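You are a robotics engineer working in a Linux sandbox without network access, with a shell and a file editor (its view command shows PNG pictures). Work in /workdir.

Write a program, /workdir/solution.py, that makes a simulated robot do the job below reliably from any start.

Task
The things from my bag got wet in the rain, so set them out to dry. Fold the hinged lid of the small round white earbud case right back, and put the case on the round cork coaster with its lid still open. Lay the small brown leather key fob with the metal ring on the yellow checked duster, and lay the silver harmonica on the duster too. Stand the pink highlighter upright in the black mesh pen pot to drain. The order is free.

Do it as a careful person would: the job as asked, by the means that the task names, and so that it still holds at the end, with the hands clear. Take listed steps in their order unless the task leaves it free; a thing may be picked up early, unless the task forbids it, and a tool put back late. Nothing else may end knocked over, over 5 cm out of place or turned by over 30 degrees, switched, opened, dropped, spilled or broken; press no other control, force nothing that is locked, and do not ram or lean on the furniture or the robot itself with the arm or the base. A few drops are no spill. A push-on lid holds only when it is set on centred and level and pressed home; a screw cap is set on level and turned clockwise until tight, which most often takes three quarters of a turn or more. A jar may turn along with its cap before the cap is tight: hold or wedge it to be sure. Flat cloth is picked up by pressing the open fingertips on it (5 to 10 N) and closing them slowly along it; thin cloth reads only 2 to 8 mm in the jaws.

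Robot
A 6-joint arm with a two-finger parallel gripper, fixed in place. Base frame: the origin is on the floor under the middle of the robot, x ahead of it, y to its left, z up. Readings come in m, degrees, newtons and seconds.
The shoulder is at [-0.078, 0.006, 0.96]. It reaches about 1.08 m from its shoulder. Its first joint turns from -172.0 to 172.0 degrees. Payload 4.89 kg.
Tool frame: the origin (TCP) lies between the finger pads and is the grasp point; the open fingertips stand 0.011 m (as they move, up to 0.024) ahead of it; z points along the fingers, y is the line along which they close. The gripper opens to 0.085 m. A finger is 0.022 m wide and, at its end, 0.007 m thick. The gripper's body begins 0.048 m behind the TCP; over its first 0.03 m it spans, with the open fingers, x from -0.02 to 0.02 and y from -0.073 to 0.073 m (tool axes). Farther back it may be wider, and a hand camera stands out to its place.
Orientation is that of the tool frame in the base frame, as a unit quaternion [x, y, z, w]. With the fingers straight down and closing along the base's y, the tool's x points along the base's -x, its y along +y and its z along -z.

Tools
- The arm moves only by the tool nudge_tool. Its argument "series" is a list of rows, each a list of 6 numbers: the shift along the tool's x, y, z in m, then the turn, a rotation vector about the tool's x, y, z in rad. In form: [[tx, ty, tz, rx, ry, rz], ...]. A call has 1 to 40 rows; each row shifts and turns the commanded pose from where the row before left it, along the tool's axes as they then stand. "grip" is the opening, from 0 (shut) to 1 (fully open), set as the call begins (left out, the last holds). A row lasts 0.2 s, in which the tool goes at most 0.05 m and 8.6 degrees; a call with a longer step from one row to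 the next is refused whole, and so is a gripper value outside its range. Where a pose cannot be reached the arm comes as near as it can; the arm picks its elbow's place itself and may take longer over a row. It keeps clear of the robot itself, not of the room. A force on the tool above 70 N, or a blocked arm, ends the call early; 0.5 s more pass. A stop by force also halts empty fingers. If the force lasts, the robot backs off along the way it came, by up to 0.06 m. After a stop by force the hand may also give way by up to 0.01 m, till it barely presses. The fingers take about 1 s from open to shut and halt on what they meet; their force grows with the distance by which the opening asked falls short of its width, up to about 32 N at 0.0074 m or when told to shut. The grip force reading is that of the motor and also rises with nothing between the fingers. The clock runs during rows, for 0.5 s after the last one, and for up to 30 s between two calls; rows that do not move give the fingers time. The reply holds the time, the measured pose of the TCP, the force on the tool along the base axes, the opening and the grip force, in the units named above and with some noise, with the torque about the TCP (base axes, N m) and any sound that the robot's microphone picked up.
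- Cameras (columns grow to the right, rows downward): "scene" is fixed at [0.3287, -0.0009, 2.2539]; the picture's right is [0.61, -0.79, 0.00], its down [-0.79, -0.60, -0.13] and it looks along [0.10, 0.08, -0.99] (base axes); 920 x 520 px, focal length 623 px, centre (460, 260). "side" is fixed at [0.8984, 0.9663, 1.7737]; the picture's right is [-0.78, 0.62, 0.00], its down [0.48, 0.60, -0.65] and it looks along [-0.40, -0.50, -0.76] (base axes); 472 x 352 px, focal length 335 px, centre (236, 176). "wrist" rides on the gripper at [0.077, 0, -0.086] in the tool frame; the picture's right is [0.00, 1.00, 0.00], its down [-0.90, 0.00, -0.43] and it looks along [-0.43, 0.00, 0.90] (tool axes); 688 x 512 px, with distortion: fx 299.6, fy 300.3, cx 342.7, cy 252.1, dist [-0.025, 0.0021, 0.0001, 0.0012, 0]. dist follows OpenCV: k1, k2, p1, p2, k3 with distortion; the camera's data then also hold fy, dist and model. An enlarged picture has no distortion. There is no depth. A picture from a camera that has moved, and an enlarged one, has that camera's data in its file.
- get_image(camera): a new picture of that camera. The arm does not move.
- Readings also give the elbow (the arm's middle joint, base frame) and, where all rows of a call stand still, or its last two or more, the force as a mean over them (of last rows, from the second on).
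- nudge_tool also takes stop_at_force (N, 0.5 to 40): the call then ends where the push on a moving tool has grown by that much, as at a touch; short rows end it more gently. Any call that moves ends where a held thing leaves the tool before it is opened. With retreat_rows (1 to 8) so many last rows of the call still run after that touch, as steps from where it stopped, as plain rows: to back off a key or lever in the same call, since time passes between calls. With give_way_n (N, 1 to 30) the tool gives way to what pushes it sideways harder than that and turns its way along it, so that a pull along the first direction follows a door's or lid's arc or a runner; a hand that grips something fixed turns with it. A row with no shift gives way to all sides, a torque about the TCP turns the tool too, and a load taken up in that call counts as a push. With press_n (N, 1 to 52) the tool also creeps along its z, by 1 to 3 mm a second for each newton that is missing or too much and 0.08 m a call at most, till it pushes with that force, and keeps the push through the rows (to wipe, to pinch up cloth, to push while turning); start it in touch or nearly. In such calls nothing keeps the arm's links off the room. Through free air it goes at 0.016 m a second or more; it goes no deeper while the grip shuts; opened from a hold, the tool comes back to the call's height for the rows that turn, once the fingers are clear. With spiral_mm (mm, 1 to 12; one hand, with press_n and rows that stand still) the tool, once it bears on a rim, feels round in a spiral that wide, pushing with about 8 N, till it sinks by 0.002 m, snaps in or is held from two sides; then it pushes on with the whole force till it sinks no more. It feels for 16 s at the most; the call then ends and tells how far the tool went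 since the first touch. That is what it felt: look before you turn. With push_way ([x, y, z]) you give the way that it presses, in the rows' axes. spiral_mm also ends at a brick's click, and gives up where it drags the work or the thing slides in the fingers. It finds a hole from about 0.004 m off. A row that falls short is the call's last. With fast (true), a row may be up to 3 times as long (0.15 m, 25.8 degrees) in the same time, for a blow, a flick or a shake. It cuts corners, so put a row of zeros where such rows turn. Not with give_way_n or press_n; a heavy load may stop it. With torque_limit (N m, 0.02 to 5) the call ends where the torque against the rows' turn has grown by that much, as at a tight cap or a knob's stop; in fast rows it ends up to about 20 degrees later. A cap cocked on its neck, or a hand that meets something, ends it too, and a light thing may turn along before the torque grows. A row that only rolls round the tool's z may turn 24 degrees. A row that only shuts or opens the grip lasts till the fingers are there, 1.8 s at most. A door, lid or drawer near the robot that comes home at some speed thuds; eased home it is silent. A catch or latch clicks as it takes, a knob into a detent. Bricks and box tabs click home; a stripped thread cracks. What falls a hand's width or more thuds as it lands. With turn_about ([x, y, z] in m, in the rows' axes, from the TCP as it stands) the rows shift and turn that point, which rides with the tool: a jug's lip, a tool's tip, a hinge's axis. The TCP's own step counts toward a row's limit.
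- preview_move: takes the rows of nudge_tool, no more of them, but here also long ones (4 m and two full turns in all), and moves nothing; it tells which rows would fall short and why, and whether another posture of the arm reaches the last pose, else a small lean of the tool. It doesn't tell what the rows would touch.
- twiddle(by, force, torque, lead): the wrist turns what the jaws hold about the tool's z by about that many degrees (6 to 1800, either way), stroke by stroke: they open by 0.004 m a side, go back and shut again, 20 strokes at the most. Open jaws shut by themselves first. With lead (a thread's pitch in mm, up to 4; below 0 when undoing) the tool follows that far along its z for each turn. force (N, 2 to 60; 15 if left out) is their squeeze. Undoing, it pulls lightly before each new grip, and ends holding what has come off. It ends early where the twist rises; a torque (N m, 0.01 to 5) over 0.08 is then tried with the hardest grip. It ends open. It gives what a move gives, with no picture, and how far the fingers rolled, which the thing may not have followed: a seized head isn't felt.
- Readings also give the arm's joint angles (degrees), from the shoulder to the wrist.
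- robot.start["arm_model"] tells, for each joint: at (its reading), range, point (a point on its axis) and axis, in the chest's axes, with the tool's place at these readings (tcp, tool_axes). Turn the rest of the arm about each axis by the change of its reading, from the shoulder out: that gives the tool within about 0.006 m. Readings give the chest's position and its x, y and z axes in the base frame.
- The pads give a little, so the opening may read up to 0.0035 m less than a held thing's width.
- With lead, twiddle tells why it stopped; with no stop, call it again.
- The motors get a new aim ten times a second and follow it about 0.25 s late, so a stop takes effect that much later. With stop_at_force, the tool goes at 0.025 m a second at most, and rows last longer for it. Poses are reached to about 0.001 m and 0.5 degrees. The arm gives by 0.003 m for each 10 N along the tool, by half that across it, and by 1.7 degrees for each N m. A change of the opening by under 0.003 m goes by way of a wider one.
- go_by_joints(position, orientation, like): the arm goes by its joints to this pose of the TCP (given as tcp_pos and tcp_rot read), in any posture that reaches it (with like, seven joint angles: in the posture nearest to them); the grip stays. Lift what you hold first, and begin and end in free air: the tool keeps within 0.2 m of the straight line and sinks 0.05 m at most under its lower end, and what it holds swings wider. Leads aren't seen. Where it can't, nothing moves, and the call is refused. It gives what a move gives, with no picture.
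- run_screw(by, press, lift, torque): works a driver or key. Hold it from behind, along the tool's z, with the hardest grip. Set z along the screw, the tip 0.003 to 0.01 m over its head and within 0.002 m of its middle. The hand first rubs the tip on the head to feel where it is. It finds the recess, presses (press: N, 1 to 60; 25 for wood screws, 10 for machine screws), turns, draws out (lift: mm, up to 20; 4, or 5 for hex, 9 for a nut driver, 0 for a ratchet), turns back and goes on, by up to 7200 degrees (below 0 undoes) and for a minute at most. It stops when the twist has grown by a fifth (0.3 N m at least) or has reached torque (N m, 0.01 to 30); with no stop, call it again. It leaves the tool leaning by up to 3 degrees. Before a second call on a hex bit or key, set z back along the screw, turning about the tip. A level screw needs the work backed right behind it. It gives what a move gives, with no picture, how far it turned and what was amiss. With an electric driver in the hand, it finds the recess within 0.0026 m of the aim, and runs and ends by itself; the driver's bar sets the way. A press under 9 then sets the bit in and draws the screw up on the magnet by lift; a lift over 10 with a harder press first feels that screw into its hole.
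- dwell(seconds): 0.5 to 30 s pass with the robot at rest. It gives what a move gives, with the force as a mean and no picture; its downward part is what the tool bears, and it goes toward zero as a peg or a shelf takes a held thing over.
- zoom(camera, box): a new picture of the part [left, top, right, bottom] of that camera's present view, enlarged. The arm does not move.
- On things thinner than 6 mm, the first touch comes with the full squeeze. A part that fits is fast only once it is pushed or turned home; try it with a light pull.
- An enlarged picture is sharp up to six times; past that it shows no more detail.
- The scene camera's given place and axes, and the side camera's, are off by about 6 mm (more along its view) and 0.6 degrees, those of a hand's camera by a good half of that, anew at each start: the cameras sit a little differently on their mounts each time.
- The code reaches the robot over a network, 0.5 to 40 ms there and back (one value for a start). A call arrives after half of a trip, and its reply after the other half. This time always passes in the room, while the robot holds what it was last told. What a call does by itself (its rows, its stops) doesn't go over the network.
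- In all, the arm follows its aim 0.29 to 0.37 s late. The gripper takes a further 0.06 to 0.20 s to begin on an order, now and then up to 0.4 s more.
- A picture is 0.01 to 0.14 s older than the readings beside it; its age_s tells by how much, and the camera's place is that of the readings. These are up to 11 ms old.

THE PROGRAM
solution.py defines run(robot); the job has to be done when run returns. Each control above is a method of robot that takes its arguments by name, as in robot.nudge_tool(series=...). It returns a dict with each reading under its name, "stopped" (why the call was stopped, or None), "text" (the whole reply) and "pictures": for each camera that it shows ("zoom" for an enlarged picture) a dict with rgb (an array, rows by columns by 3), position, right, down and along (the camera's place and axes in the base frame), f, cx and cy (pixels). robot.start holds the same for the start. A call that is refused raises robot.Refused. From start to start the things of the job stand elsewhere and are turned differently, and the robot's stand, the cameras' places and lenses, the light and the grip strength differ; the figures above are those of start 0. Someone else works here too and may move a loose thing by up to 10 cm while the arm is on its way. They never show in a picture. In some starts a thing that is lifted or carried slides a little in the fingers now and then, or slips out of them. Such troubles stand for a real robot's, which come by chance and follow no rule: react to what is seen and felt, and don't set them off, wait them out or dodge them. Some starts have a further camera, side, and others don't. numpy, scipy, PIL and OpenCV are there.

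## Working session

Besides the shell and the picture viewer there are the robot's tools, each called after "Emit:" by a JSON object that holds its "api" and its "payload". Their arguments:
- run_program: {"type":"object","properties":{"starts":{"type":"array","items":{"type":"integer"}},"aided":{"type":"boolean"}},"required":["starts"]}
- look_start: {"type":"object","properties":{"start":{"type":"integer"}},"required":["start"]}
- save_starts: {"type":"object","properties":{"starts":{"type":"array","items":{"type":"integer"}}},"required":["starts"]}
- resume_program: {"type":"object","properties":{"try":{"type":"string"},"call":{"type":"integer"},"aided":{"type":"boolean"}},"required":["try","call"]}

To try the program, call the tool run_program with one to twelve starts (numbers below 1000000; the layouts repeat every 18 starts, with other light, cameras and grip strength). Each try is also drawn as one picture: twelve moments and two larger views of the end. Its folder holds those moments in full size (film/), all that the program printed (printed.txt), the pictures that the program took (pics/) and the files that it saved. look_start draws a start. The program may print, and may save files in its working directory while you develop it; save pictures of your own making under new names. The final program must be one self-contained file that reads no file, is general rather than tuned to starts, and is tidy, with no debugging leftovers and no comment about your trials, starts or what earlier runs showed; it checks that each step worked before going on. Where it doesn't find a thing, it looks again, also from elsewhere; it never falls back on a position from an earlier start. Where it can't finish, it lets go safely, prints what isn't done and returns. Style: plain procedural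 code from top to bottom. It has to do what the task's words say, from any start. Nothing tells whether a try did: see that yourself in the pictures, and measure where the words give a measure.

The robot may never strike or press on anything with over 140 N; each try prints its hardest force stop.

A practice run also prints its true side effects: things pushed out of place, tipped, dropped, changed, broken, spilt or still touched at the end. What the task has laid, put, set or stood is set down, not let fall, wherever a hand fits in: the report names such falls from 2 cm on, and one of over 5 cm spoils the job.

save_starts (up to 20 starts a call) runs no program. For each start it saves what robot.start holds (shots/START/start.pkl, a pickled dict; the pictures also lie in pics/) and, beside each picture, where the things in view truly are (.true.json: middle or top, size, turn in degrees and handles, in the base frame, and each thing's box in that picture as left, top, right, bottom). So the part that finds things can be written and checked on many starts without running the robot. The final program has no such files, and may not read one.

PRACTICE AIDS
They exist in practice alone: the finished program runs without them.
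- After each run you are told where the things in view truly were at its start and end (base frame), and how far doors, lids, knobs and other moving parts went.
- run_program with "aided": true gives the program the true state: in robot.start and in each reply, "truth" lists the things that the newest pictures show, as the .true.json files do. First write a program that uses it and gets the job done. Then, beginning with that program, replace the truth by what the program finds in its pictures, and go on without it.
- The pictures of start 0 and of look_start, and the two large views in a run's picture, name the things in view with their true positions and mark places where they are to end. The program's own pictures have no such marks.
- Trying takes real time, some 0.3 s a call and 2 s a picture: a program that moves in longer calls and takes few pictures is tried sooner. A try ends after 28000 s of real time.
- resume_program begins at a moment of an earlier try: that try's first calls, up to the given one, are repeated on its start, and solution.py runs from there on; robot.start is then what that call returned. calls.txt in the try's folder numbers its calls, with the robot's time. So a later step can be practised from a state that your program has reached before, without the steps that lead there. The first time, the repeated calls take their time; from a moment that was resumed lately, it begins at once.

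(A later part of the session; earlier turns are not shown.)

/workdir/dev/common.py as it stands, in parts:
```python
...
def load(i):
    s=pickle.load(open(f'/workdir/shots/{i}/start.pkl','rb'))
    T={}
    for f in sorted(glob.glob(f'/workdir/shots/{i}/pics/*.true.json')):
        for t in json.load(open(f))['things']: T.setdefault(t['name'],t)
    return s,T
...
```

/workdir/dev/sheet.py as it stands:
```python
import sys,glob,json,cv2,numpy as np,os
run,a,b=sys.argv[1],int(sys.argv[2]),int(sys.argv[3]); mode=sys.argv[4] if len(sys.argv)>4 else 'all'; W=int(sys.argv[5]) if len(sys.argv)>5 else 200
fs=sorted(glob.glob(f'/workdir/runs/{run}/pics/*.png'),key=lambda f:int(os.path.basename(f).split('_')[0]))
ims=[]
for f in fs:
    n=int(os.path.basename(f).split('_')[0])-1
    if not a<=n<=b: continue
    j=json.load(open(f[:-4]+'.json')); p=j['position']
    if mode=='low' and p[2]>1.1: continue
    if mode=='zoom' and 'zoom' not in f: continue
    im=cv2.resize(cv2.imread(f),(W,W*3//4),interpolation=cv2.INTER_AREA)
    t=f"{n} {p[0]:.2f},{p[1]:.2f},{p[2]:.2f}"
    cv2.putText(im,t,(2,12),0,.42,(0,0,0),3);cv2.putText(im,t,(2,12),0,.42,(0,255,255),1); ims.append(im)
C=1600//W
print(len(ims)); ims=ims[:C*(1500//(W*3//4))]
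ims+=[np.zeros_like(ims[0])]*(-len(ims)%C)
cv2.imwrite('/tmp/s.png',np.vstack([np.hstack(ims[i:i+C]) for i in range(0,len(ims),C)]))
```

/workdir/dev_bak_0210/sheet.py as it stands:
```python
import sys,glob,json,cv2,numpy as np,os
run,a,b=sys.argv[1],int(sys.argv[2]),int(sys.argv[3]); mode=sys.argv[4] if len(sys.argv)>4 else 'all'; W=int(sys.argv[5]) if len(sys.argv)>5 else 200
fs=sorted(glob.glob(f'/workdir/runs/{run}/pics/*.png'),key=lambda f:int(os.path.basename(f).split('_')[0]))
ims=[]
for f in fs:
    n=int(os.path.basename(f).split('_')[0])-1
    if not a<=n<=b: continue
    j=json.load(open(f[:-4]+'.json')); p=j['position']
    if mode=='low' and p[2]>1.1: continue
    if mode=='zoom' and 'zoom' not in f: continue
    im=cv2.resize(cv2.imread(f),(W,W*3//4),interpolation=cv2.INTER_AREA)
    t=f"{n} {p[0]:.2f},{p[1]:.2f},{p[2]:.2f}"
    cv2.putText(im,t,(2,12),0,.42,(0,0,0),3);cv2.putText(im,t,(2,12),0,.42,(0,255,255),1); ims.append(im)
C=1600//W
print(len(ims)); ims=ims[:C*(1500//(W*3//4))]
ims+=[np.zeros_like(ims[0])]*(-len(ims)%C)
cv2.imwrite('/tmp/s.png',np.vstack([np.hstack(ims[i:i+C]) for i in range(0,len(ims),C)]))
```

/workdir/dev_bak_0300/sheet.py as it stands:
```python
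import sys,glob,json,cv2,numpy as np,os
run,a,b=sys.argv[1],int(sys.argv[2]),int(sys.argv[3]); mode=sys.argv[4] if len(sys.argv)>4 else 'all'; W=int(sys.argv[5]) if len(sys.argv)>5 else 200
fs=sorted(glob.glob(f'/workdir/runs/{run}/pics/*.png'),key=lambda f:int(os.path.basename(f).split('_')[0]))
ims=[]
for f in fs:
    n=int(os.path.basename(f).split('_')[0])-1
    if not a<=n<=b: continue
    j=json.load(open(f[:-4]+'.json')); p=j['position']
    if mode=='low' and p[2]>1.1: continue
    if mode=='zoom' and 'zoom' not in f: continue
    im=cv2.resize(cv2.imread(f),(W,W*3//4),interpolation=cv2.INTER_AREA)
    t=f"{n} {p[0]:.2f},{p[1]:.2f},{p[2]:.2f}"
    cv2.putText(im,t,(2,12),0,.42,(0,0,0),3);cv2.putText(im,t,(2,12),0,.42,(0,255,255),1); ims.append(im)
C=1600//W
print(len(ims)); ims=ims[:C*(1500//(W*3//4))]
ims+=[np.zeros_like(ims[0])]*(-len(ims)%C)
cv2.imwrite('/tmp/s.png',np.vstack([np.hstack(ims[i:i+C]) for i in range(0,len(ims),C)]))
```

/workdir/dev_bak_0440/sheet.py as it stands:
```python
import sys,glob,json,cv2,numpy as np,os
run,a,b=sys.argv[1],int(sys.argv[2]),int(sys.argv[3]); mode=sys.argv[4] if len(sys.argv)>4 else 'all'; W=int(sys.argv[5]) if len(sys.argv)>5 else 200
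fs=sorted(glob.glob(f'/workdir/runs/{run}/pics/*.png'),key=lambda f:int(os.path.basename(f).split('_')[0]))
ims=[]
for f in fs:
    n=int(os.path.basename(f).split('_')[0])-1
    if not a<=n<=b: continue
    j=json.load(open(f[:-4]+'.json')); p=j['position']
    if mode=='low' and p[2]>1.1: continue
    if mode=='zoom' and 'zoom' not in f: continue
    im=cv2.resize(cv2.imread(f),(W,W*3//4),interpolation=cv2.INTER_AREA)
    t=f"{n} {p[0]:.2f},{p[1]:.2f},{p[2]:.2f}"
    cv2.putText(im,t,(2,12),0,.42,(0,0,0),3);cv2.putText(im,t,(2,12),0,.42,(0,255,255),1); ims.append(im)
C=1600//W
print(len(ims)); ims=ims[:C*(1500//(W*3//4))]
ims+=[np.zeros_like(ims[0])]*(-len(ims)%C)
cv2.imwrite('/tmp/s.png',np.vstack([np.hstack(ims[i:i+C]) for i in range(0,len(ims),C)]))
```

Emit:
{"api": "run_program", "payload": {"starts": [94,95,96,97,98,99,100,101,102,103]}}

```text
start 94: the program ran to its end; ended at 818 s after 604 calls; force stops 0; side effects: none; picture: runs/045_start94/film.png
truly, at the start (base frame, m): earbud case lid middle [0.148, 0.791, 0.796], turned to 29.7 degrees (shut 0.0, open 105.0); earbud case middle [0.154, 0.789, 0.767], turned 74.0 degrees; coaster middle [0.351, 0.476, 0.753], turned 159.0 degrees; key fob middle [0.315, 0.77, 0.756], turned -139.0 degrees; duster middle [0.449, 0.275, 0.751], its own corners [[0.338, 0.155, 0.751], [0.553, 0.16, 0.753], [0.551, 0.379, 0.753], [0.336, 0.375, 0.752]], 100% lying open; harmonica middle [0.56, 0.631, 0.76], turned 10.0 degrees; highlighter middle [0.441, 0.635, 0.758], turned -101.0 degrees; pen pot middle [0.68, 0.583, 0.799], turned 65.0 degrees; keyboard fader middle [0.628, 0.394, 0.802], slid to 0.0 (shut 0.0, open 0.06); microphone fader middle [0.628, 0.438, 0.802], slid to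 0.0 (shut 0.0, open 0.06); computer fader middle [0.628, 0.35, 0.802], slid to 0.0 (shut 0.0, open 0.06)
truly, at the end (base frame, m): earbud case lid middle [0.346, 0.493, 0.799], turned to 104.9 degrees (shut 0.0, open 105.0); earbud case middle [0.359, 0.466, 0.77], turned 25.0 degrees; coaster middle [0.352, 0.476, 0.753], turned 159.0 degrees; key fob middle [0.451, 0.247, 0.754], turned 180.0 degrees; duster middle [0.449, 0.275, 0.751], its own corners [[0.338, 0.155, 0.751], [0.554, 0.16, 0.753], [0.551, 0.379, 0.753], [0.336, 0.375, 0.752]], 100% lying open; harmonica middle [0.447, 0.315, 0.761], turned -1.0 degrees; highlighter middle [0.682, 0.58, 0.815], turned -41.0 degrees; pen pot middle [0.68, 0.583, 0.799], turned 65.0 degrees; microphone fader middle [0.628, 0.438, 0.802], slid to 0.0 (shut 0.0, open 0.06); keyboard fader middle [0.628, 0.394, 0.802], slid to 0.0 (shut 0.0, open 0.06); computer fader middle [0.628, 0.35, 0.802], slid to 0.0 (shut 0.0, open 0.06); main fader middle [0.628, 0.288, 0.802], slid to 0.0 (shut 0.0, open 0.06); microphone gain knob middle [0.742, 0.438, 0.803], turned to -135.0 degrees (shut -135.0, open 135.0); keyboard gain knob middle [0.742, 0.394, 0.803], turned to -135.0 degrees (shut -135.0, open 135.0); mixer middle [0.72, 0.36, 0.772], turned -90.0 degrees; computer gain knob middle [0.742, 0.35, 0.803], turned to -135.0 degrees (shut -135.0, open 135.0)
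truly, parts that move: earbud case lid turns from 0 (shut) to 105 (open) degrees: 29.7 at the start, 28.6 to 105 on the way, 104.9 at the end; keyboard fader slides from 0 (shut) to 60 (open) mm: 0 at the start, 0 to 0 on the way, 0 at the end; microphone fader slides from 0 (shut) to 60 (open) mm: 0 at the start, 0 to 0 on the way, 0 at the end; computer fader slides from 0 (shut) to 60 (open) mm: 0 at the start, 0 to 0 on the way, 0 at the end; B5 piano key turns from 0 (shut) to 3 (open) degrees: -0 at the start, -0 to -0 on the way, -0 at the end; A5 piano key turns from 0 (shut) to 3 (open) degrees: -0 at the start, -0 to -0 on the way, -0 at the end; G5 piano key turns from 0 (shut) to 3 (open) degrees: -0 at the start, -0 to -0 on the way, -0 at the end; F5 piano key turns from 0 (shut) to 3 (open) degrees: -0 at the start, -0 to -0 on the way, -0 at the end

start 95: the program ran to its end; ended at 614 s after 436 calls; force stops 0; side effects: none; picture: runs/045_start95/film.png
truly, at the start (base frame, m): earbud case lid middle [0.256, 0.778, 0.796], turned to 29.7 degrees (shut 0.0, open 105.0); earbud case middle [0.252, 0.783, 0.767], turned -141.0 degrees; coaster middle [0.407, 0.521, 0.753], turned 0.0 degrees; key fob middle [0.174, 0.75, 0.756], turned -178.0 degrees; duster middle [0.449, 0.275, 0.751], its own corners [[0.338, 0.155, 0.751], [0.553, 0.16, 0.753], [0.551, 0.379, 0.753], [0.336, 0.375, 0.752]], 100% lying open; harmonica middle [0.655, 0.537, 0.76], turned 112.0 degrees; highlighter middle [0.483, 0.642, 0.758], turned -164.0 degrees; pen pot middle [0.513, 0.506, 0.799], turned -178.0 degrees; right arrow key middle [-0.182, 0.707, 0.777], slid to -0.0 (shut 0.0, open 0.004); down arrow key middle [-0.201, 0.707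, 0.777], slid to -0.0 (shut 0.0, open 0.004); left arrow key middle [-0.22, 0.706, 0.777], slid to -0.0 (shut 0.0, open 0.004); up arrow key middle [-0.202, 0.725, 0.778], slid to -0.0 (shut 0.0, open 0.004); right Ctrl key middle [-0.246, 0.706, 0.777], slid to -0.0 (shut 0.0, open 0.004); PgDn key middle [-0.183, 0.763, 0.781], slid to -0.0 (shut 0.0, open 0.004); End key middle [-0.202, 0.763, 0.781], slid to -0.0 (shut 0.0, open 0.004); right shift key middle [-0.251, 0.725, 0.779], slid to -0.0 (shut 0.0, open 0.004)
truly, at the end (base frame, m): earbud case lid middle [0.388, 0.51, 0.799], turned to 104.9 degrees (shut 0.0, open 105.0); earbud case middle [0.414, 0.526, 0.77], turned 122.0 degrees; coaster middle [0.408, 0.521, 0.753], turned 0.0 degrees; key fob middle [0.424, 0.291, 0.754], turned 60.0 degrees; duster middle [0.449, 0.275, 0.751], its own corners [[0.338, 0.155, 0.751], [0.553, 0.16, 0.753], [0.551, 0.379, 0.753], [0.336, 0.376, 0.752]], 100% lying open; harmonica middle [0.491, 0.274, 0.761], turned 90.0 degrees; highlighter middle [0.513, 0.506, 0.815], turned 169.0 degrees; pen pot middle [0.513, 0.506, 0.799], turned -178.0 degrees; microphone fader middle [0.628, 0.438, 0.802], slid to 0.0 (shut 0.0, open 0.06); keyboard fader middle [0.628, 0.394, 0.802], slid to 0.0 (shut 0.0, open 0.06); computer fader middle [0.628, 0.35, 0.802], slid to 0.0 (shut 0.0, open 0.06); microphone gain knob middle [0.742, 0.438, 0.803], turned to -135.0 degrees (shut -135.0, open 135.0); main fader middle [0.628, 0.288, 0.802], slid to 0.0 (shut 0.0, open 0.06); memory stick middle [0.674, 0.675, 0.754], turned 20.0 degrees; keyboard gain knob middle [0.742, 0.394, 0.803], turned to -135.0 degrees (shut -135.0, open 135.0); microphone middle [0.82, 0.615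, 0.865], turned -90.0 degrees
truly, parts that move: earbud case lid turns from 0 (shut) to 105 (open) degrees: 29.7 at the start, 29 to 105 on the way, 104.9 at the end; right arrow key slides from 0 (shut) to 4 (open) mm: -0 at the start, -0 to -0 on the way, -0 at the end; down arrow key slides from 0 (shut) to 4 (open) mm: -0 at the start, -0 to -0 on the way, -0 at the end; left arrow key slides from 0 (shut) to 4 (open) mm: -0 at the start, -0 to -0 on the way, -0 at the end; up arrow key slides from 0 (shut) to 4 (open) mm: -0 at the start, -0 to -0 on the way, -0 at the end; right Ctrl key slides from 0 (shut) to 4 (open) mm: -0 at the start, -0 to -0 on the way, -0 at the end; PgDn key slides from 0 (shut) to 4 (open) mm: -0 at the start, -0 to -0 on the way, -0 at the end; End key slides from 0 (shut) to 4 (open) mm: -0 at the start, -0 to -0 on the way, -0 at the end

start 96: the program ran to its end; ended at 661 s after 451 calls; force stops 0; side effects: none; picture: runs/045_start96/film.png
truly, at the start (base frame, m): earbud case lid middle [0.303, 0.755, 0.796], turned to 29.7 degrees (shut 0.0, open 105.0); earbud case middle [0.308, 0.752, 0.767], turned 65.0 degrees; coaster middle [0.41, 0.527, 0.753], turned 117.0 degrees; key fob middle [0.491, 0.916, 0.756], turned -32.0 degrees; duster middle [0.449, 0.275, 0.751], its own corners [[0.338, 0.155, 0.751], [0.553, 0.16, 0.753], [0.551, 0.379, 0.753], [0.336, 0.375, 0.752]], 100% lying open; harmonica middle [0.54, 0.66, 0.76], turned 0.0 degrees; highlighter middle [0.4, 0.63, 0.758], turned 0.0 degrees; pen pot middle [0.624, 0.572, 0.799], turned 167.0 degrees
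truly, at the end (base frame, m): earbud case lid middle [0.396, 0.546, 0.799], turned to 104.9 degrees (shut 0.0, open 105.0); earbud case middle [0.417, 0.524, 0.77], turned 44.0 degrees; coaster middle [0.41, 0.527, 0.753], turned 117.0 degrees; key fob middle [0.451, 0.243, 0.754], turned -175.0 degrees; duster middle [0.449, 0.275, 0.751], its own corners [[0.339, 0.155, 0.751], [0.554, 0.16, 0.753], [0.551, 0.379, 0.753], [0.336, 0.375, 0.752]], 100% lying open; harmonica middle [0.449, 0.315, 0.761], turned 0.0 degrees; highlighter middle [0.622, 0.575, 0.815], turned 131.0 degrees; pen pot middle [0.624, 0.572, 0.799], turned 167.0 degrees; microphone fader middle [0.628, 0.438, 0.802], slid to 0.0 (shut 0.0, open 0.06); keyboard fader middle [0.628, 0.394, 0.802], slid to 0.0 (shut 0.0, open 0.06); computer fader middle [0.628, 0.35, 0.802], slid to 0.0 (shut 0.0, open 0.06); microphone gain knob middle [0.742, 0.438, 0.803], turned to -135.0 degrees (shut -135.0, open 135.0); main fader middle [0.628, 0.288, 0.802], slid to 0.0 (shut 0.0, open 0.06); keyboard gain knob middle [0.742, 0.394, 0.803], turned to -135.0 degrees (shut -135.0, open 135.0); memory stick middle [0.674, 0.675, 0.754], turned 20.0 degrees; microphone middle [0.82, 0.615, 0.865], turned -90.0 degrees
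truly, parts that move: earbud case lid turns from 0 (shut) to 105 (open) degrees: 29.7 at the start, 29 to 105 on the way, 104.9 at the end; G5 piano key turns from 0 (shut) to 3 (open) degrees: -0 at the start, -0 to -0 on the way, -0 at the end; A5 piano key turns from 0 (shut) to 3 (open) degrees: -0 at the start, -0 to -0 on the way, -0 at the end; F5 piano key turns from 0 (shut) to 3 (open) degrees: -0 at the start, -0 to -0 on the way, -0 at the end; B5 piano key turns from 0 (shut) to 3 (open) degrees: -0 at the start, -0 to -0 on the way, -0 at the end; E5 piano key turns from 0 (shut) to 3 (open) degrees: -0 at the start, -0 to -0 on the way, -0 at the end; D5 piano key turns from 0 (shut) to 3 (open) degrees: -0 at the start, -0 to -0 on the way, -0 at the end; C6 piano key turns from 0 (shut) to 3 (open) degrees: -0 at the start, -0 to -0 on the way, -0 at the end

start 97: the program ran to its end; ended at 664 s after 449 calls; force stops 0; side effects: none; picture: runs/045_start97/film.png
truly, at the start (base frame, m): earbud case lid middle [0.332, 0.757, 0.796], turned to 29.7 degrees (shut 0.0, open 105.0); earbud case middle [0.326, 0.756, 0.767], turned -84.0 degrees; coaster middle [0.471, 0.402, 0.753], turned 98.0 degrees; key fob middle [0.498, 0.831, 0.756], turned -47.0 degrees; duster middle [0.449, 0.225, 0.751], its own corners [[0.338, 0.105, 0.751], [0.553, 0.11, 0.753], [0.551, 0.329, 0.753], [0.336, 0.325, 0.752]], 100% lying open; harmonica middle [0.541, 0.542, 0.76], turned 52.0 degrees; highlighter middle [0.452, 0.595, 0.758], turned -109.0 degrees; pen pot middle [0.683, 0.511, 0.799], turned -74.0 degrees; main fader middle [0.628, 0.238, 0.802], slid to 0.0 (shut 0.0, open 0.06); computer fader middle [0.628, 0.3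, 0.802], slid to 0.0 (shut 0.0, open 0.06); aa battery middle [0.602, 0.15, 0.757], turned 70.0 degrees; keyboard fader middle [0.628, 0.344, 0.802], slid to 0.0 (shut 0.0, open 0.06); aa battery middle [0.633, 0.138, 0.757], turned 95.0 degrees
truly, at the end (base frame, m): earbud case lid middle [0.493, 0.397, 0.799], turned to 104.9 degrees (shut 0.0, open 105.0); earbud case middle [0.463, 0.406, 0.77], turned -106.0 degrees; coaster middle [0.471, 0.402, 0.753], turned 98.0 degrees; key fob middle [0.443, 0.249, 0.754], turned 14.0 degrees; duster middle [0.449, 0.225, 0.751], its own corners [[0.338, 0.105, 0.751], [0.554, 0.11, 0.753], [0.551, 0.329, 0.753], [0.336, 0.326, 0.752]], 100% lying open; harmonica middle [0.45, 0.187, 0.761], turned -1.0 degrees; highlighter middle [0.682, 0.511, 0.815], turned -56.0 degrees; pen pot middle [0.683, 0.511, 0.799], turned -73.0 degrees; microphone fader middle [0.628, 0.388, 0.802], slid to 0.0 (shut 0.0, open 0.06); keyboard fader middle [0.628, 0.344, 0.802], slid to 0.0 (shut 0.0, open 0.06); computer fader middle [0.628, 0.3, 0.802], slid to 0.0 (shut 0.0, open 0.06); main fader middle [0.628, 0.238, 0.802], slid to 0.0 (shut 0.0, open 0.06); microphone gain knob middle [0.742, 0.388, 0.803], turned to -135.0 degrees (shut -135.0, open 135.0); keyboard gain knob middle [0.742, 0.344, 0.803], turned to -135.0 degrees (shut -135.0, open 135.0); computer gain knob middle [0.742, 0.3, 0.803], turned to -135.0 degrees (shut -135.0, open 135.0); mixer middle [0.72, 0.31, 0.772], turned -90.0 degrees
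truly, parts that move: earbud case lid turns from 0 (shut) to 105 (open) degrees: 29.7 at the start, 29.1 to 105 on the way, 104.9 at the end; main fader slides from 0 (shut) to 60 (open) mm: 0 at the start, 0 to 0 on the way, 0 at the end; computer fader slides from 0 (shut) to 60 (open) mm: 0 at the start, 0 to 0 on the way, 0 at the end; keyboard fader slides from 0 (shut) to 60 (open) mm: 0 at the start, 0 to 0 on the way, 0 at the end; G5 piano key turns from 0 (shut) to 3 (open) degrees: -0 at the start, -0 to -0 on the way, -0 at the end; F5 piano key turns from 0 (shut) to 3 (open) degrees: -0 at the start, -0 to -0 on the way, -0 at the end; A5 piano key turns from 0 (shut) to 3 (open) degrees: -0 at the start, -0 to -0 on the way, -0 at the end; E5 piano key turns from 0 (shut) to 3 (open) degrees: -0 at the start, -0 to -0 on the way, -0 at the end

start 98: the program ran to its end; ended at 687 s after 479 calls; force stops 0; side effects: none; picture: runs/045_start98/film.png
truly, at the start (base frame, m): earbud case lid middle [0.283, 0.933, 0.796], turned to 29.7 degrees (shut 0.0, open 105.0); earbud case middle [0.281, 0.927, 0.767], turned -23.0 degrees; coaster middle [0.417, 0.523, 0.753], turned 61.0 degrees; key fob middle [0.495, 0.905, 0.756], turned -89.0 degrees; duster middle [0.449, 0.275, 0.751], its own corners [[0.338, 0.155, 0.751], [0.553, 0.16, 0.753], [0.551, 0.379, 0.753], [0.336, 0.375, 0.752]], 100% lying open; harmonica middle [0.574, 0.631, 0.76], turned -9.0 degrees; highlighter middle [0.412, 0.629, 0.758], turned -3.0 degrees; pen pot middle [0.54, 0.5, 0.799], turned 0.0 degrees
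truly, at the end (base frame, m): earbud case lid middle [0.415, 0.544, 0.799], turned to 105.0 degrees (shut 0.0, open 105.0); earbud case middle [0.414, 0.514, 0.77], turned -1.0 degrees; coaster middle [0.418, 0.523, 0.753], turned 61.0 degrees; key fob middle [0.457, 0.248, 0.754], turned -167.0 degrees; duster middle [0.449, 0.275, 0.751], its own corners [[0.338, 0.155, 0.751], [0.554, 0.16, 0.753], [0.551, 0.379, 0.753], [0.336, 0.375, 0.752]], 100% lying open; harmonica middle [0.449, 0.314, 0.761], turned 0.0 degrees; highlighter middle [0.54, 0.499, 0.815], turned 117.0 degrees; pen pot middle [0.54, 0.5, 0.799], turned 0.0 degrees; microphone fader middle [0.628, 0.438, 0.802], slid to 0.0 (shut 0.0, open 0.06); keyboard fader middle [0.628, 0.394, 0.802], slid to 0.0 (shut 0.0, open 0.06); computer fader middle [0.628, 0.35, 0.802], slid to 0.0 (shut 0.0, open 0.06); main fader middle [0.628, 0.288, 0.802], slid to 0.0 (shut 0.0, open 0.06); microphone gain knob middle [0.742, 0.438, 0.803], turned to -135.0 degrees (shut -135.0, open 135.0); keyboard gain knob middle [0.742, 0.394, 0.803], turned to -135.0 degrees (shut -135.0, open 135.0); memory stick middle [0.674, 0.675, 0.754], turned 20.0 degrees; computer gain knob middle [0.742, 0.35, 0.803], turned to -135.0 degrees (shut -135.0, open 135.0)
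truly, parts that move: earbud case lid turns from 0 (shut) to 105 (open) degrees: 29.7 at the start, 29.3 to 105 on the way, 105 at the end; G5 piano key turns from 0 (shut) to 3 (open) degrees: -0 at the start, -0 to -0 on the way, -0 at the end; F5 piano key turns from 0 (shut) to 3 (open) degrees: -0 at the start, -0 to -0 on the way, -0 at the end; A5 piano key turns from 0 (shut) to 3 (open) degrees: -0 at the start, -0 to -0 on the way, -0 at the end; B5 piano key turns from 0 (shut) to 3 (open) degrees: -0 at the start, -0 to -0 on the way, -0 at the end; E5 piano key turns from 0 (shut) to 3 (open) degrees: -0 at the start, -0 to -0 on the way, -0 at the end; D5 piano key turns from 0 (shut) to 3 (open) degrees: -0 at the start, -0 to -0 on the way, -0 at the end; C6 piano key turns from 0 (shut) to 3 (open) degrees: -0 at the start, -0 to -0 on the way, -0 at the end

start 99: the program ran to its end; ended at 657 s after 452 calls; force stops 0; side effects: none; picture: runs/045_start99/film.png
truly, at the start (base frame, m): earbud case lid middle [0.279, 0.919, 0.796], turned to 29.7 degrees (shut 0.0, open 105.0); earbud case middle [0.284, 0.916, 0.767], turned 61.0 degrees; coaster middle [0.422, 0.549, 0.753], turned -83.0 degrees; key fob middle [0.509, 0.861, 0.756], turned -154.0 degrees; duster middle [0.449, 0.275, 0.751], its own corners [[0.338, 0.155, 0.751], [0.553, 0.16, 0.753], [0.551, 0.379, 0.753], [0.336, 0.375, 0.752]], 100% lying open; harmonica middle [0.554, 0.672, 0.76], turned -150.0 degrees; highlighter middle [0.476, 0.441, 0.758], turned -158.0 degrees; pen pot middle [0.64, 0.561, 0.799], turned -137.0 degrees
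truly, at the end (base frame, m): earbud case lid middle [0.413, 0.568, 0.799], turned to 104.9 degrees (shut 0.0, open 105.0); earbud case middle [0.428, 0.541, 0.77], turned 29.0 degrees; coaster middle [0.422, 0.549, 0.753], turned -83.0 degrees; key fob middle [0.438, 0.317, 0.754], turned -164.0 degrees; duster middle [0.449, 0.275, 0.751], its own corners [[0.339, 0.155, 0.751], [0.555, 0.16, 0.753], [0.551, 0.38, 0.753], [0.336, 0.375, 0.752]], 100% lying open; harmonica middle [0.449, 0.235, 0.761], turned -179.0 degrees; highlighter middle [0.643, 0.562, 0.815], turned 48.0 degrees; pen pot middle [0.64, 0.561, 0.799], turned -137.0 degrees; microphone fader middle [0.628, 0.438, 0.802], slid to 0.0 (shut 0.0, open 0.06); keyboard fader middle [0.628, 0.394, 0.802], slid to 0.0 (shut 0.0, open 0.06); computer fader middle [0.628, 0.35, 0.802], slid to 0.0 (shut 0.0, open 0.06); microphone gain knob middle [0.742, 0.438, 0.803], turned to -135.0 degrees (shut -135.0, open 135.0); memory stick middle [0.674, 0.675, 0.754], turned 20.0 degrees; keyboard gain knob middle [0.742, 0.394, 0.803], turned to -135.0 degrees (shut -135.0, open 135.0); main fader middle [0.628, 0.288, 0.802], slid to 0.0 (shut 0.0, open 0.06); microphone middle [0.82, 0.615, 0.865], turned -90.0 degrees
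truly, parts that move: earbud case lid turns from 0 (shut) to 105 (open) degrees: 29.7 at the start, 28.2 to 105 on the way, 104.9 at the end; right arrow key slides from 0 (shut) to 4 (open) mm: -0 at the start, -0 to -0 on the way, -0 at the end; down arrow key slides from 0 (shut) to 4 (open) mm: -0 at the start, -0 to -0 on the way, -0 at the end; F5 piano key turns from 0 (shut) to 3 (open) degrees: -0 at the start, -0 to -0 on the way, -0 at the end; G5 piano key turns from 0 (shut) to 3 (open) degrees: -0 at the start, -0 to -0 on the way, -0 at the end; A5 piano key turns from 0 (shut) to 3 (open) degrees: -0 at the start, -0 to -0 on the way, -0 at the end; E5 piano key turns from 0 (shut) to 3 (open) degrees: -0 at the start, -0 to -0 on the way, -0 at the end; PgDn key slides from 0 (shut) to 4 (open) mm: -0 at the start, -0 to -0 on the way, -0 at the end

start 100: the program ran to its end; ended at 635 s after 451 calls; force stops 0; side effects: none; picture: runs/045_start100/film.png
truly, at the start (base frame, m): earbud case lid middle [0.334, 0.726, 0.796], turned to 29.7 degrees (shut 0.0, open 105.0); earbud case middle [0.329, 0.729, 0.767], turned -119.0 degrees; coaster middle [0.354, 0.413, 0.753], turned 108.0 degrees; key fob middle [0.428, 0.736, 0.756], turned 100.0 degrees; duster middle [0.449, 0.225, 0.751], its own corners [[0.338, 0.105, 0.751], [0.553, 0.11, 0.753], [0.551, 0.329, 0.753], [0.336, 0.325, 0.752]], 100% lying open; harmonica middle [0.694, 0.534, 0.76], turned 166.0 degrees; highlighter middle [0.43, 0.548, 0.758], turned 19.0 degrees; pen pot middle [0.518, 0.443, 0.799], turned 178.0 degrees; main fader middle [0.628, 0.238, 0.802], slid to 0.0 (shut 0.0, open 0.06); computer fader middle [0.628, 0.3, 0.802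], slid to 0.0 (shut 0.0, open 0.06); keyboard fader middle [0.628, 0.344, 0.802], slid to 0.0 (shut 0.0, open 0.06); aa battery middle [0.602, 0.15, 0.757], turned 70.0 degrees; aa battery middle [0.633, 0.138, 0.757], turned 95.0 degrees; microphone fader middle [0.628, 0.388, 0.802], slid to 0.0 (shut 0.0, open 0.06); left charger spring middle [0.645, 0.07, 0.771], slid to -0.0 (shut 0.0, open 0.004); computer gain knob middle [0.742, 0.3, 0.803], turned to -135.0 degrees (shut -135.0, open 135.0)
truly, at the end (base frame, m): earbud case lid middle [0.374, 0.402, 0.799], turned to 105.0 degrees (shut 0.0, open 105.0); earbud case middle [0.347, 0.417, 0.77], turned -119.0 degrees; coaster middle [0.354, 0.413, 0.753], turned 108.0 degrees; key fob middle [0.476, 0.183, 0.754], turned 29.0 degrees; duster middle [0.449, 0.225, 0.751], its own corners [[0.338, 0.105, 0.751], [0.553, 0.11, 0.753], [0.551, 0.329, 0.753], [0.336, 0.325, 0.752]], 100% lying open; harmonica middle [0.444, 0.266, 0.761], turned -180.0 degrees; highlighter middle [0.519, 0.445, 0.815], turned 35.0 degrees; pen pot middle [0.518, 0.443, 0.799], turned 178.0 degrees; microphone fader middle [0.628, 0.388, 0.802], slid to 0.0 (shut 0.0, open 0.06); keyboard fader middle [0.628, 0.344, 0.802], slid to 0.0 (shut 0.0, open 0.06); computer fader middle [0.628, 0.3, 0.802], slid to 0.0 (shut 0.0, open 0.06); main fader middle [0.628, 0.238, 0.802], slid to 0.0 (shut 0.0, open 0.06); microphone gain knob middle [0.742, 0.388, 0.803], turned to -135.0 degrees (shut -135.0, open 135.0); keyboard gain knob middle [0.742, 0.344, 0.803], turned to -135.0 degrees (shut -135.0, open 135.0); mixer middle [0.72, 0.31, 0.772], turned -90.0 degrees; computer gain knob middle [0.742, 0.3, 0.803], turned to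 -135.0 degrees (shut -135.0, open 135.0)
truly, parts that move: earbud case lid turns from 0 (shut) to 105 (open) degrees: 29.7 at the start, 28.9 to 105 on the way, 105 at the end; main fader slides from 0 (shut) to 60 (open) mm: 0 at the start, 0 to 0 on the way, 0 at the end; computer fader slides from 0 (shut) to 60 (open) mm: 0 at the start, 0 to 0 on the way, 0 at the end; keyboard fader slides from 0 (shut) to 60 (open) mm: 0 at the start, 0 to 0 on the way, 0 at the end; microphone fader slides from 0 (shut) to 60 (open) mm: 0 at the start, 0 to 0 on the way, 0 at the end; left charger spring slides from 0 (shut) to 4 (open) mm: -0 at the start, -0 to -0 on the way, -0 at the end; computer gain knob turns from -135 (shut) to 135 (open) degrees: -135 at the start, -135 to -135 on the way, -135 at the end; G5 piano key turns from 0 (shut) to 3 (open) degrees: -0 at the start, -0 to -0 on the way, -0 at the end

start 101: the program ran to its end; ended at 647 s after 451 calls; force stops 0; side effects: none; picture: runs/045_start101/film.png
truly, at the start (base frame, m): earbud case lid middle [0.326, 0.814, 0.796], turned to 29.7 degrees (shut 0.0, open 105.0); earbud case middle [0.324, 0.808, 0.767], turned -23.0 degrees; coaster middle [0.38, 0.439, 0.753], turned 150.0 degrees; key fob middle [0.307, 0.653, 0.756], turned 28.0 degrees; duster middle [0.449, 0.175, 0.751], its own corners [[0.338, 0.055, 0.751], [0.553, 0.06, 0.753], [0.551, 0.279, 0.753], [0.336, 0.275, 0.752]], 100% lying open; harmonica middle [0.665, 0.448, 0.76], turned 166.0 degrees; highlighter middle [0.387, 0.546, 0.758], turned 17.0 degrees; pen pot middle [0.553, 0.465, 0.799], turned -4.0 degrees; microphone fader middle [0.628, 0.338, 0.802], slid to 0.0 (shut 0.0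, open 0.06); keyboard fader middle [0.628, 0.294, 0.802], slid to 0.0 (shut 0.0, open 0.06); computer fader middle [0.628, 0.25, 0.802], slid to 0.0 (shut 0.0, open 0.06); main fader middle [0.628, 0.188, 0.802], slid to 0.0 (shut 0.0, open 0.06); microphone gain knob middle [0.742, 0.338, 0.803], turned to -135.0 degrees (shut -135.0, open 135.0); keyboard gain knob middle [0.742, 0.294, 0.803], turned to -135.0 degrees (shut -135.0, open 135.0)
truly, at the end (base frame, m): earbud case lid middle [0.374, 0.46, 0.799], turned to 104.9 degrees (shut 0.0, open 105.0); earbud case middle [0.382, 0.43, 0.77], turned 15.0 degrees; coaster middle [0.381, 0.439, 0.753], turned 150.0 degrees; key fob middle [0.404, 0.149, 0.754], turned -60.0 degrees; duster middle [0.449, 0.175, 0.751], its own corners [[0.338, 0.055, 0.751], [0.553, 0.06, 0.753], [0.551, 0.279, 0.753], [0.336, 0.275, 0.752]], 100% lying open; harmonica middle [0.49, 0.172, 0.761], turned 88.0 degrees; highlighter middle [0.557, 0.467, 0.815], turned 19.0 degrees; pen pot middle [0.553, 0.465, 0.799], turned -4.0 degrees; microphone fader middle [0.628, 0.338, 0.802], slid to 0.0 (shut 0.0, open 0.06); keyboard fader middle [0.628, 0.294, 0.802], slid to 0.0 (shut 0.0, open 0.06); computer fader middle [0.628, 0.25, 0.802], slid to 0.0 (shut 0.0, open 0.06); main fader middle [0.628, 0.188, 0.802], slid to 0.0 (shut 0.0, open 0.06); microphone gain knob middle [0.742, 0.338, 0.803], turned to -135.0 degrees (shut -135.0, open 135.0); memory stick middle [0.674, 0.575, 0.754], turned 20.0 degrees; keyboard gain knob middle [0.742, 0.294, 0.803], turned to -135.0 degrees (shut -135.0, open 135.0); mixer middle [0.72, 0.26, 0.772], turned -90.0 degrees
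truly, parts that move: earbud case lid turns from 0 (shut) to 105 (open) degrees: 29.7 at the start, 28.7 to 105 on the way, 104.9 at the end; microphone fader slides from 0 (shut) to 60 (open) mm: 0 at the start, 0 to 0 on the way, 0 at the end; keyboard fader slides from 0 (shut) to 60 (open) mm: 0 at the start, 0 to 0 on the way, 0 at the end; computer fader slides from 0 (shut) to 60 (open) mm: 0 at the start, 0 to 0 on the way, 0 at the end; main fader slides from 0 (shut) to 60 (open) mm: 0 at the start, 0 to 0 on the way, 0 at the end; microphone gain knob turns from -135 (shut) to 135 (open) degrees: -135 at the start, -135 to -135 on the way, -135 at the end; keyboard gain knob turns from -135 (shut) to 135 (open) degrees: -135 at the start, -135 to -135 on the way, -135 at the end; G5 piano key turns from 0 (shut) to 3 (open) degrees: -0 at the start, -0 to -0 on the way, -0 at the end

start 102: the program ran to its end; ended at 711 s after 509 calls; force stops 0; side effects: none; picture: runs/045_start102/film.png
truly, at the start (base frame, m): earbud case lid middle [0.282, 0.784, 0.796], turned to 29.7 degrees (shut 0.0, open 105.0); earbud case middle [0.283, 0.79, 0.767], turned 169.0 degrees; coaster middle [0.407, 0.464, 0.753], turned 168.0 degrees; key fob middle [0.389, 0.747, 0.756], turned 26.0 degrees; duster middle [0.499, 0.275, 0.751], its own corners [[0.388, 0.155, 0.751], [0.603, 0.16, 0.753], [0.601, 0.379, 0.753], [0.386, 0.375, 0.752]], 100% lying open; harmonica middle [0.608, 0.646, 0.76], turned 132.0 degrees; highlighter middle [0.486, 0.584, 0.758], turned -177.0 degrees; pen pot middle [0.657, 0.534, 0.799], turned -69.0 degrees
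truly, at the end (base frame, m): earbud case lid middle [0.388, 0.445, 0.799], turned to 104.9 degrees (shut 0.0, open 105.0); earbud case middle [0.41, 0.466, 0.77], turned 134.0 degrees; coaster middle [0.407, 0.464, 0.753], turned 168.0 degrees; key fob middle [0.456, 0.25, 0.754], turned -59.0 degrees; duster middle [0.499, 0.275, 0.751], its own corners [[0.388, 0.155, 0.751], [0.604, 0.16, 0.753], [0.601, 0.379, 0.753], [0.386, 0.375, 0.752]], 100% lying open; harmonica middle [0.54, 0.277, 0.761], turned 90.0 degrees; highlighter middle [0.656, 0.535, 0.815], turned -110.0 degrees; pen pot middle [0.657, 0.534, 0.799], turned -69.0 degrees; microphone fader middle [0.678, 0.438, 0.802], slid to 0.0 (shut 0.0, open 0.06); keyboard fader middle [0.678, 0.394, 0.802], slid to 0.0 (shut 0.0, open 0.06); computer fader middle [0.678, 0.35, 0.802], slid to 0.0 (shut 0.0, open 0.06); main fader middle [0.678, 0.288, 0.802], slid to 0.0 (shut 0.0, open 0.06); microphone gain knob middle [0.792, 0.438, 0.803], turned to -135.0 degrees (shut -135.0, open 135.0); keyboard gain knob middle [0.792, 0.394, 0.803], turned to -135.0 degrees (shut -135.0, open 135.0); mixer middle [0.77, 0.36, 0.772], turned -90.0 degrees; computer gain knob middle [0.792, 0.35, 0.803], turned to -135.0 degrees (shut -135.0, open 135.0)
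truly, parts that move: earbud case lid turns from 0 (shut) to 105 (open) degrees: 29.7 at the start, 29 to 105 on the way, 104.9 at the end; up arrow key slides from 0 (shut) to 4 (open) mm: -0 at the start, -0 to -0 on the way, -0 at the end; PgDn key slides from 0 (shut) to 4 (open) mm: -0 at the start, -0 to -0 on the way, -0 at the end; PgUp key slides from 0 (shut) to 4 (open) mm: -0 at the start, -0 to -0 on the way, -0 at the end; left arrow key slides from 0 (shut) to 4 (open) mm: -0 at the start, -0 to -0 on the way, -0 at the end; End key slides from 0 (shut) to 4 (open) mm: -0 at the start, -0 to -0 on the way, -0 at the end; Pause key slides from 0 (shut) to 4 (open) mm: -0 at the start, -0 to -0 on the way, -0 at the end; Home key slides from 0 (shut) to 4 (open) mm: -0 at the start, -0 to -0 on the way, -0 at the end

start 103: the program ran to its end; ended at 633 s after 451 calls; force stops 0; side effects: none; picture: runs/045_start103/film.png
truly, at the start (base frame, m): earbud case lid middle [0.257, 0.807, 0.796], turned to 29.7 degrees (shut 0.0, open 105.0); earbud case middle [0.254, 0.802, 0.767], turned -31.0 degrees; coaster middle [0.422, 0.575, 0.753], turned -90.0 degrees; key fob middle [0.456, 0.811, 0.756], turned -51.0 degrees; duster middle [0.449, 0.325, 0.751], its own corners [[0.338, 0.205, 0.751], [0.553, 0.21, 0.753], [0.551, 0.429, 0.753], [0.336, 0.425, 0.752]], 100% lying open; harmonica middle [0.589, 0.71, 0.76], turned -62.0 degrees; highlighter middle [0.47, 0.674, 0.758], turned -1.0 degrees; pen pot middle [0.598, 0.593, 0.799], turned 178.0 degrees; main fader middle [0.628, 0.338, 0.802], slid to 0.0 (shut 0.0, open 0.06); aa battery middle [0.602, 0.25, 0.757], turned 70.0 degrees; computer fader middle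 [0.628, 0.4, 0.802], slid to 0.0 (shut 0.0, open 0.06); left charger spring middle [0.645, 0.17, 0.771], slid to -0.0 (shut 0.0, open 0.004); aa battery middle [0.633, 0.238, 0.757], turned 95.0 degrees; right charger spring middle [0.645, 0.13, 0.771], slid to -0.0 (shut 0.0, open 0.004); crumpled paper middle [0.606, 0.087, 0.769], turned 0.0 degrees; keyboard fader middle [0.628, 0.444, 0.802], slid to 0.0 (shut 0.0, open 0.06)
truly, at the end (base frame, m): earbud case lid middle [0.439, 0.589, 0.799], turned to 105.0 degrees (shut 0.0, open 105.0); earbud case middle [0.418, 0.567, 0.77], turned -46.0 degrees; coaster middle [0.422, 0.575, 0.753], turned -90.0 degrees; key fob middle [0.404, 0.298, 0.754], turned -60.0 degrees; duster middle [0.449, 0.325, 0.751], its own corners [[0.338, 0.205, 0.751], [0.553, 0.21, 0.753], [0.551, 0.429, 0.753], [0.336, 0.426, 0.752]], 100% lying open; harmonica middle [0.492, 0.328, 0.761], turned -89.0 degrees; highlighter middle [0.599, 0.592, 0.815], turned 132.0 degrees; pen pot middle [0.598, 0.593, 0.799], turned 178.0 degrees; microphone fader middle [0.628, 0.488, 0.802], slid to 0.0 (shut 0.0, open 0.06); keyboard fader middle [0.628, 0.444, 0.802], slid to 0.0 (shut 0.0, open 0.06); computer fader middle [0.628, 0.4, 0.802], slid to 0.0 (shut 0.0, open 0.06); microphone gain knob middle [0.742, 0.488, 0.803], turned to -135.0 degrees (shut -135.0, open 135.0); main fader middle [0.628, 0.338, 0.802], slid to 0.0 (shut 0.0, open 0.06); keyboard gain knob middle [0.742, 0.444, 0.803], turned to -135.0 degrees (shut -135.0, open 135.0); memory stick middle [0.674, 0.725, 0.754], turned 20.0 degrees; computer gain knob middle [0.742, 0.4, 0.803], turned to -135.0 degrees (shut -135.0, open 135.0)
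truly, parts that move: earbud case lid turns from 0 (shut) to 105 (open) degrees: 29.7 at the start, 28.3 to 105 on the way, 105 at the end; main fader slides from 0 (shut) to 60 (open) mm: 0 at the start, 0 to 0 on the way, 0 at the end; computer fader slides from 0 (shut) to 60 (open) mm: 0 at the start, 0 to 0 on the way, 0 at the end; left charger spring slides from 0 (shut) to 4 (open) mm: -0 at the start, -0 to -0 on the way, -0 at the end; right charger spring slides from 0 (shut) to 4 (open) mm: -0 at the start, -0 to -0 on the way, -0 at the end; keyboard fader slides from 0 (shut) to 60 (open) mm: 0 at the start, 0 to 0 on the way, 0 at the end; right arrow key slides from 0 (shut) to 4 (open) mm: -0 at the start, -0 to -0 on the way, -0 at the end; down arrow key slides from 0 (shut) to 4 (open) mm: -0 at the start, -0 to -0 on the way, -0 at the end
```

```bash
cd /workdir/runs; for d in 045_*; do echo "$d: $(cat $d/printed.txt | head -3)"; done
```

```text
045_start100: 
045_start101: 
045_start102: 
045_start103: 
045_start94: 
045_start95: 
045_start96: 
045_start97: 
045_start98: 
045_start99: 
```

```bash
cd /workdir/dev; cp ../solution.py /workdir/dev_bak_0440/final_045.py; python3 sheet.py 045_start94 170 620 zoom 145; cp /tmp/s.png /tmp/s94.png; python3 sheet.py 045_start98 170 520 low 160; cp /tmp/s.png /tmp/s98.png; python3 sheet.py 045_start102 170 520 low 160; cp /tmp/s.png /tmp/s102.png; python3 -c "
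import cv2,numpy as np
cv2.imwrite('/tmp/s.png',np.vstack([cv2.imread('/tmp/s98.png'),np.full((8,1600,3),255,np.uint8),cv2.imread('/tmp/s102.png')]))"; for s in 94 95 96 97 98 99 100 101 102 103; do python3 - <<E
import glob,json
n=sum(json.load(open(f))['position'][2]<1.1 for f in glob.glob('/workdir/runs/045_start$s/pics/*.json')); print($s,n,end='; ')
E
done; awk 'NF>4' /workdir/runs/045_*/calls.txt | head
```

```text
95
30
29
94 33; 95 27; 96 26; 97 25; 98 30; 99 26; 100 27; 101 27; 102 29; 103 27; 
```

View /tmp/s94.png

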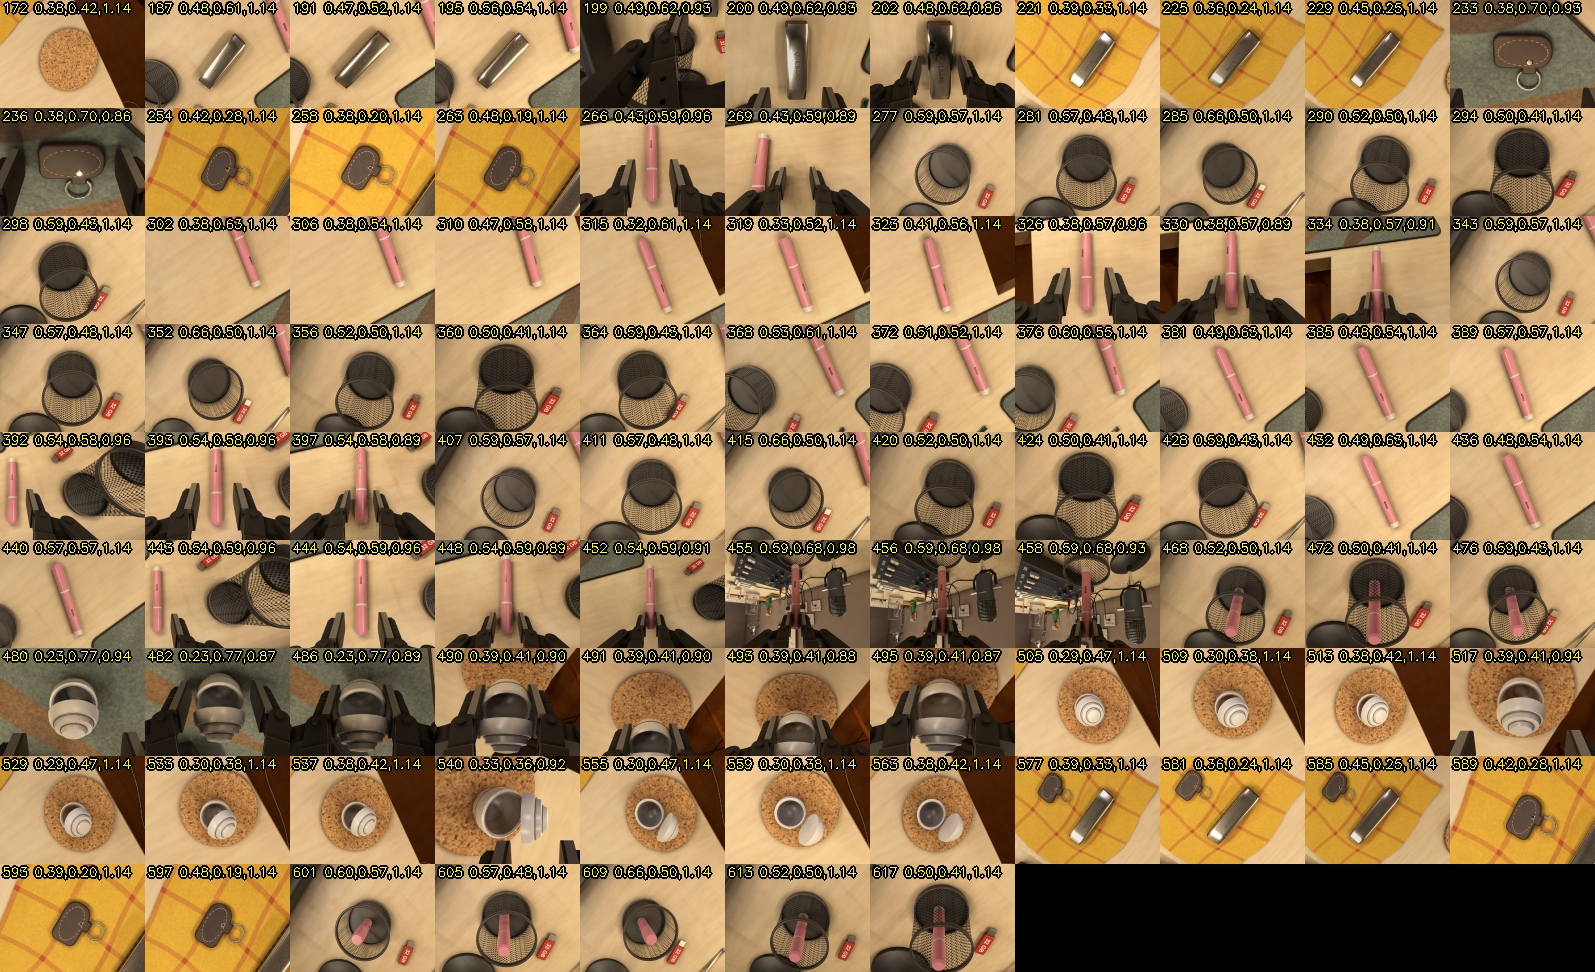

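View /tmp/s.png

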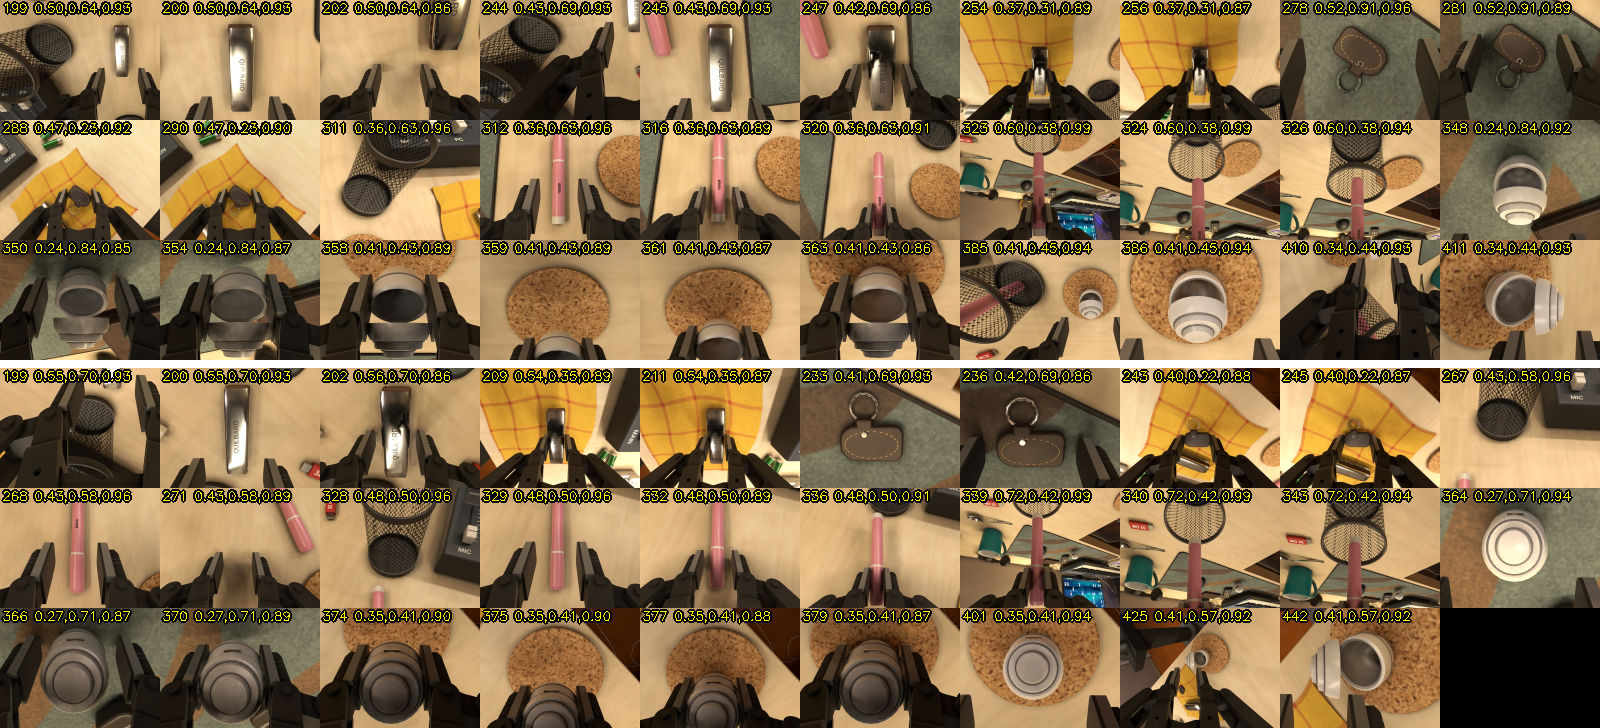

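```bash
sed -n 360,390p /workdir/runs/045_start94/calls.txt | awk '{printf "%s:%s:%s ",$1,$2,$4}'; echo; ls /workdir/runs/045_start94/pics | grep png | grep -E "^(39[0-9]|40[0-9])" | tr '\n' ' '; md5sum /workdir/solution.py
```

```text
360:486.0:zoom 361:486.1:zoom 362:491.1:nudge_tool 363:492.2:nudge_tool 364:492.3:zoom 365:493.4:nudge_tool 366:495.0:nudge_tool 367:496.3:nudge_tool 368:497.3:nudge_tool 369:499.1:nudge_tool 370:499.5:preview_move 371:505.8:nudge_tool 372:507.8:nudge_tool 373:507.8:get_image 374:507.9:zoom 375:508.2:preview_move 376:510.2:nudge_tool 377:510.2:get_image 378:510.3:zoom 379:510.6:preview_move 380:512.6:nudge_tool 381:512.6:get_image 382:512.7:zoom 383:514.6:preview_move 384:517.2:nudge_tool 385:517.3:get_image 386:517.3:zoom 387:517.6:preview_move 388:519.6:nudge_tool 389:519.6:get_image 390:519.7:zoom 
390_zoom.png 393_zoom.png 394_zoom.png 398_zoom.png 407_wrist.png 408_zoom.png e2c0f94333d1887345d1fef1c73aed49  /workdir/solution.py
```

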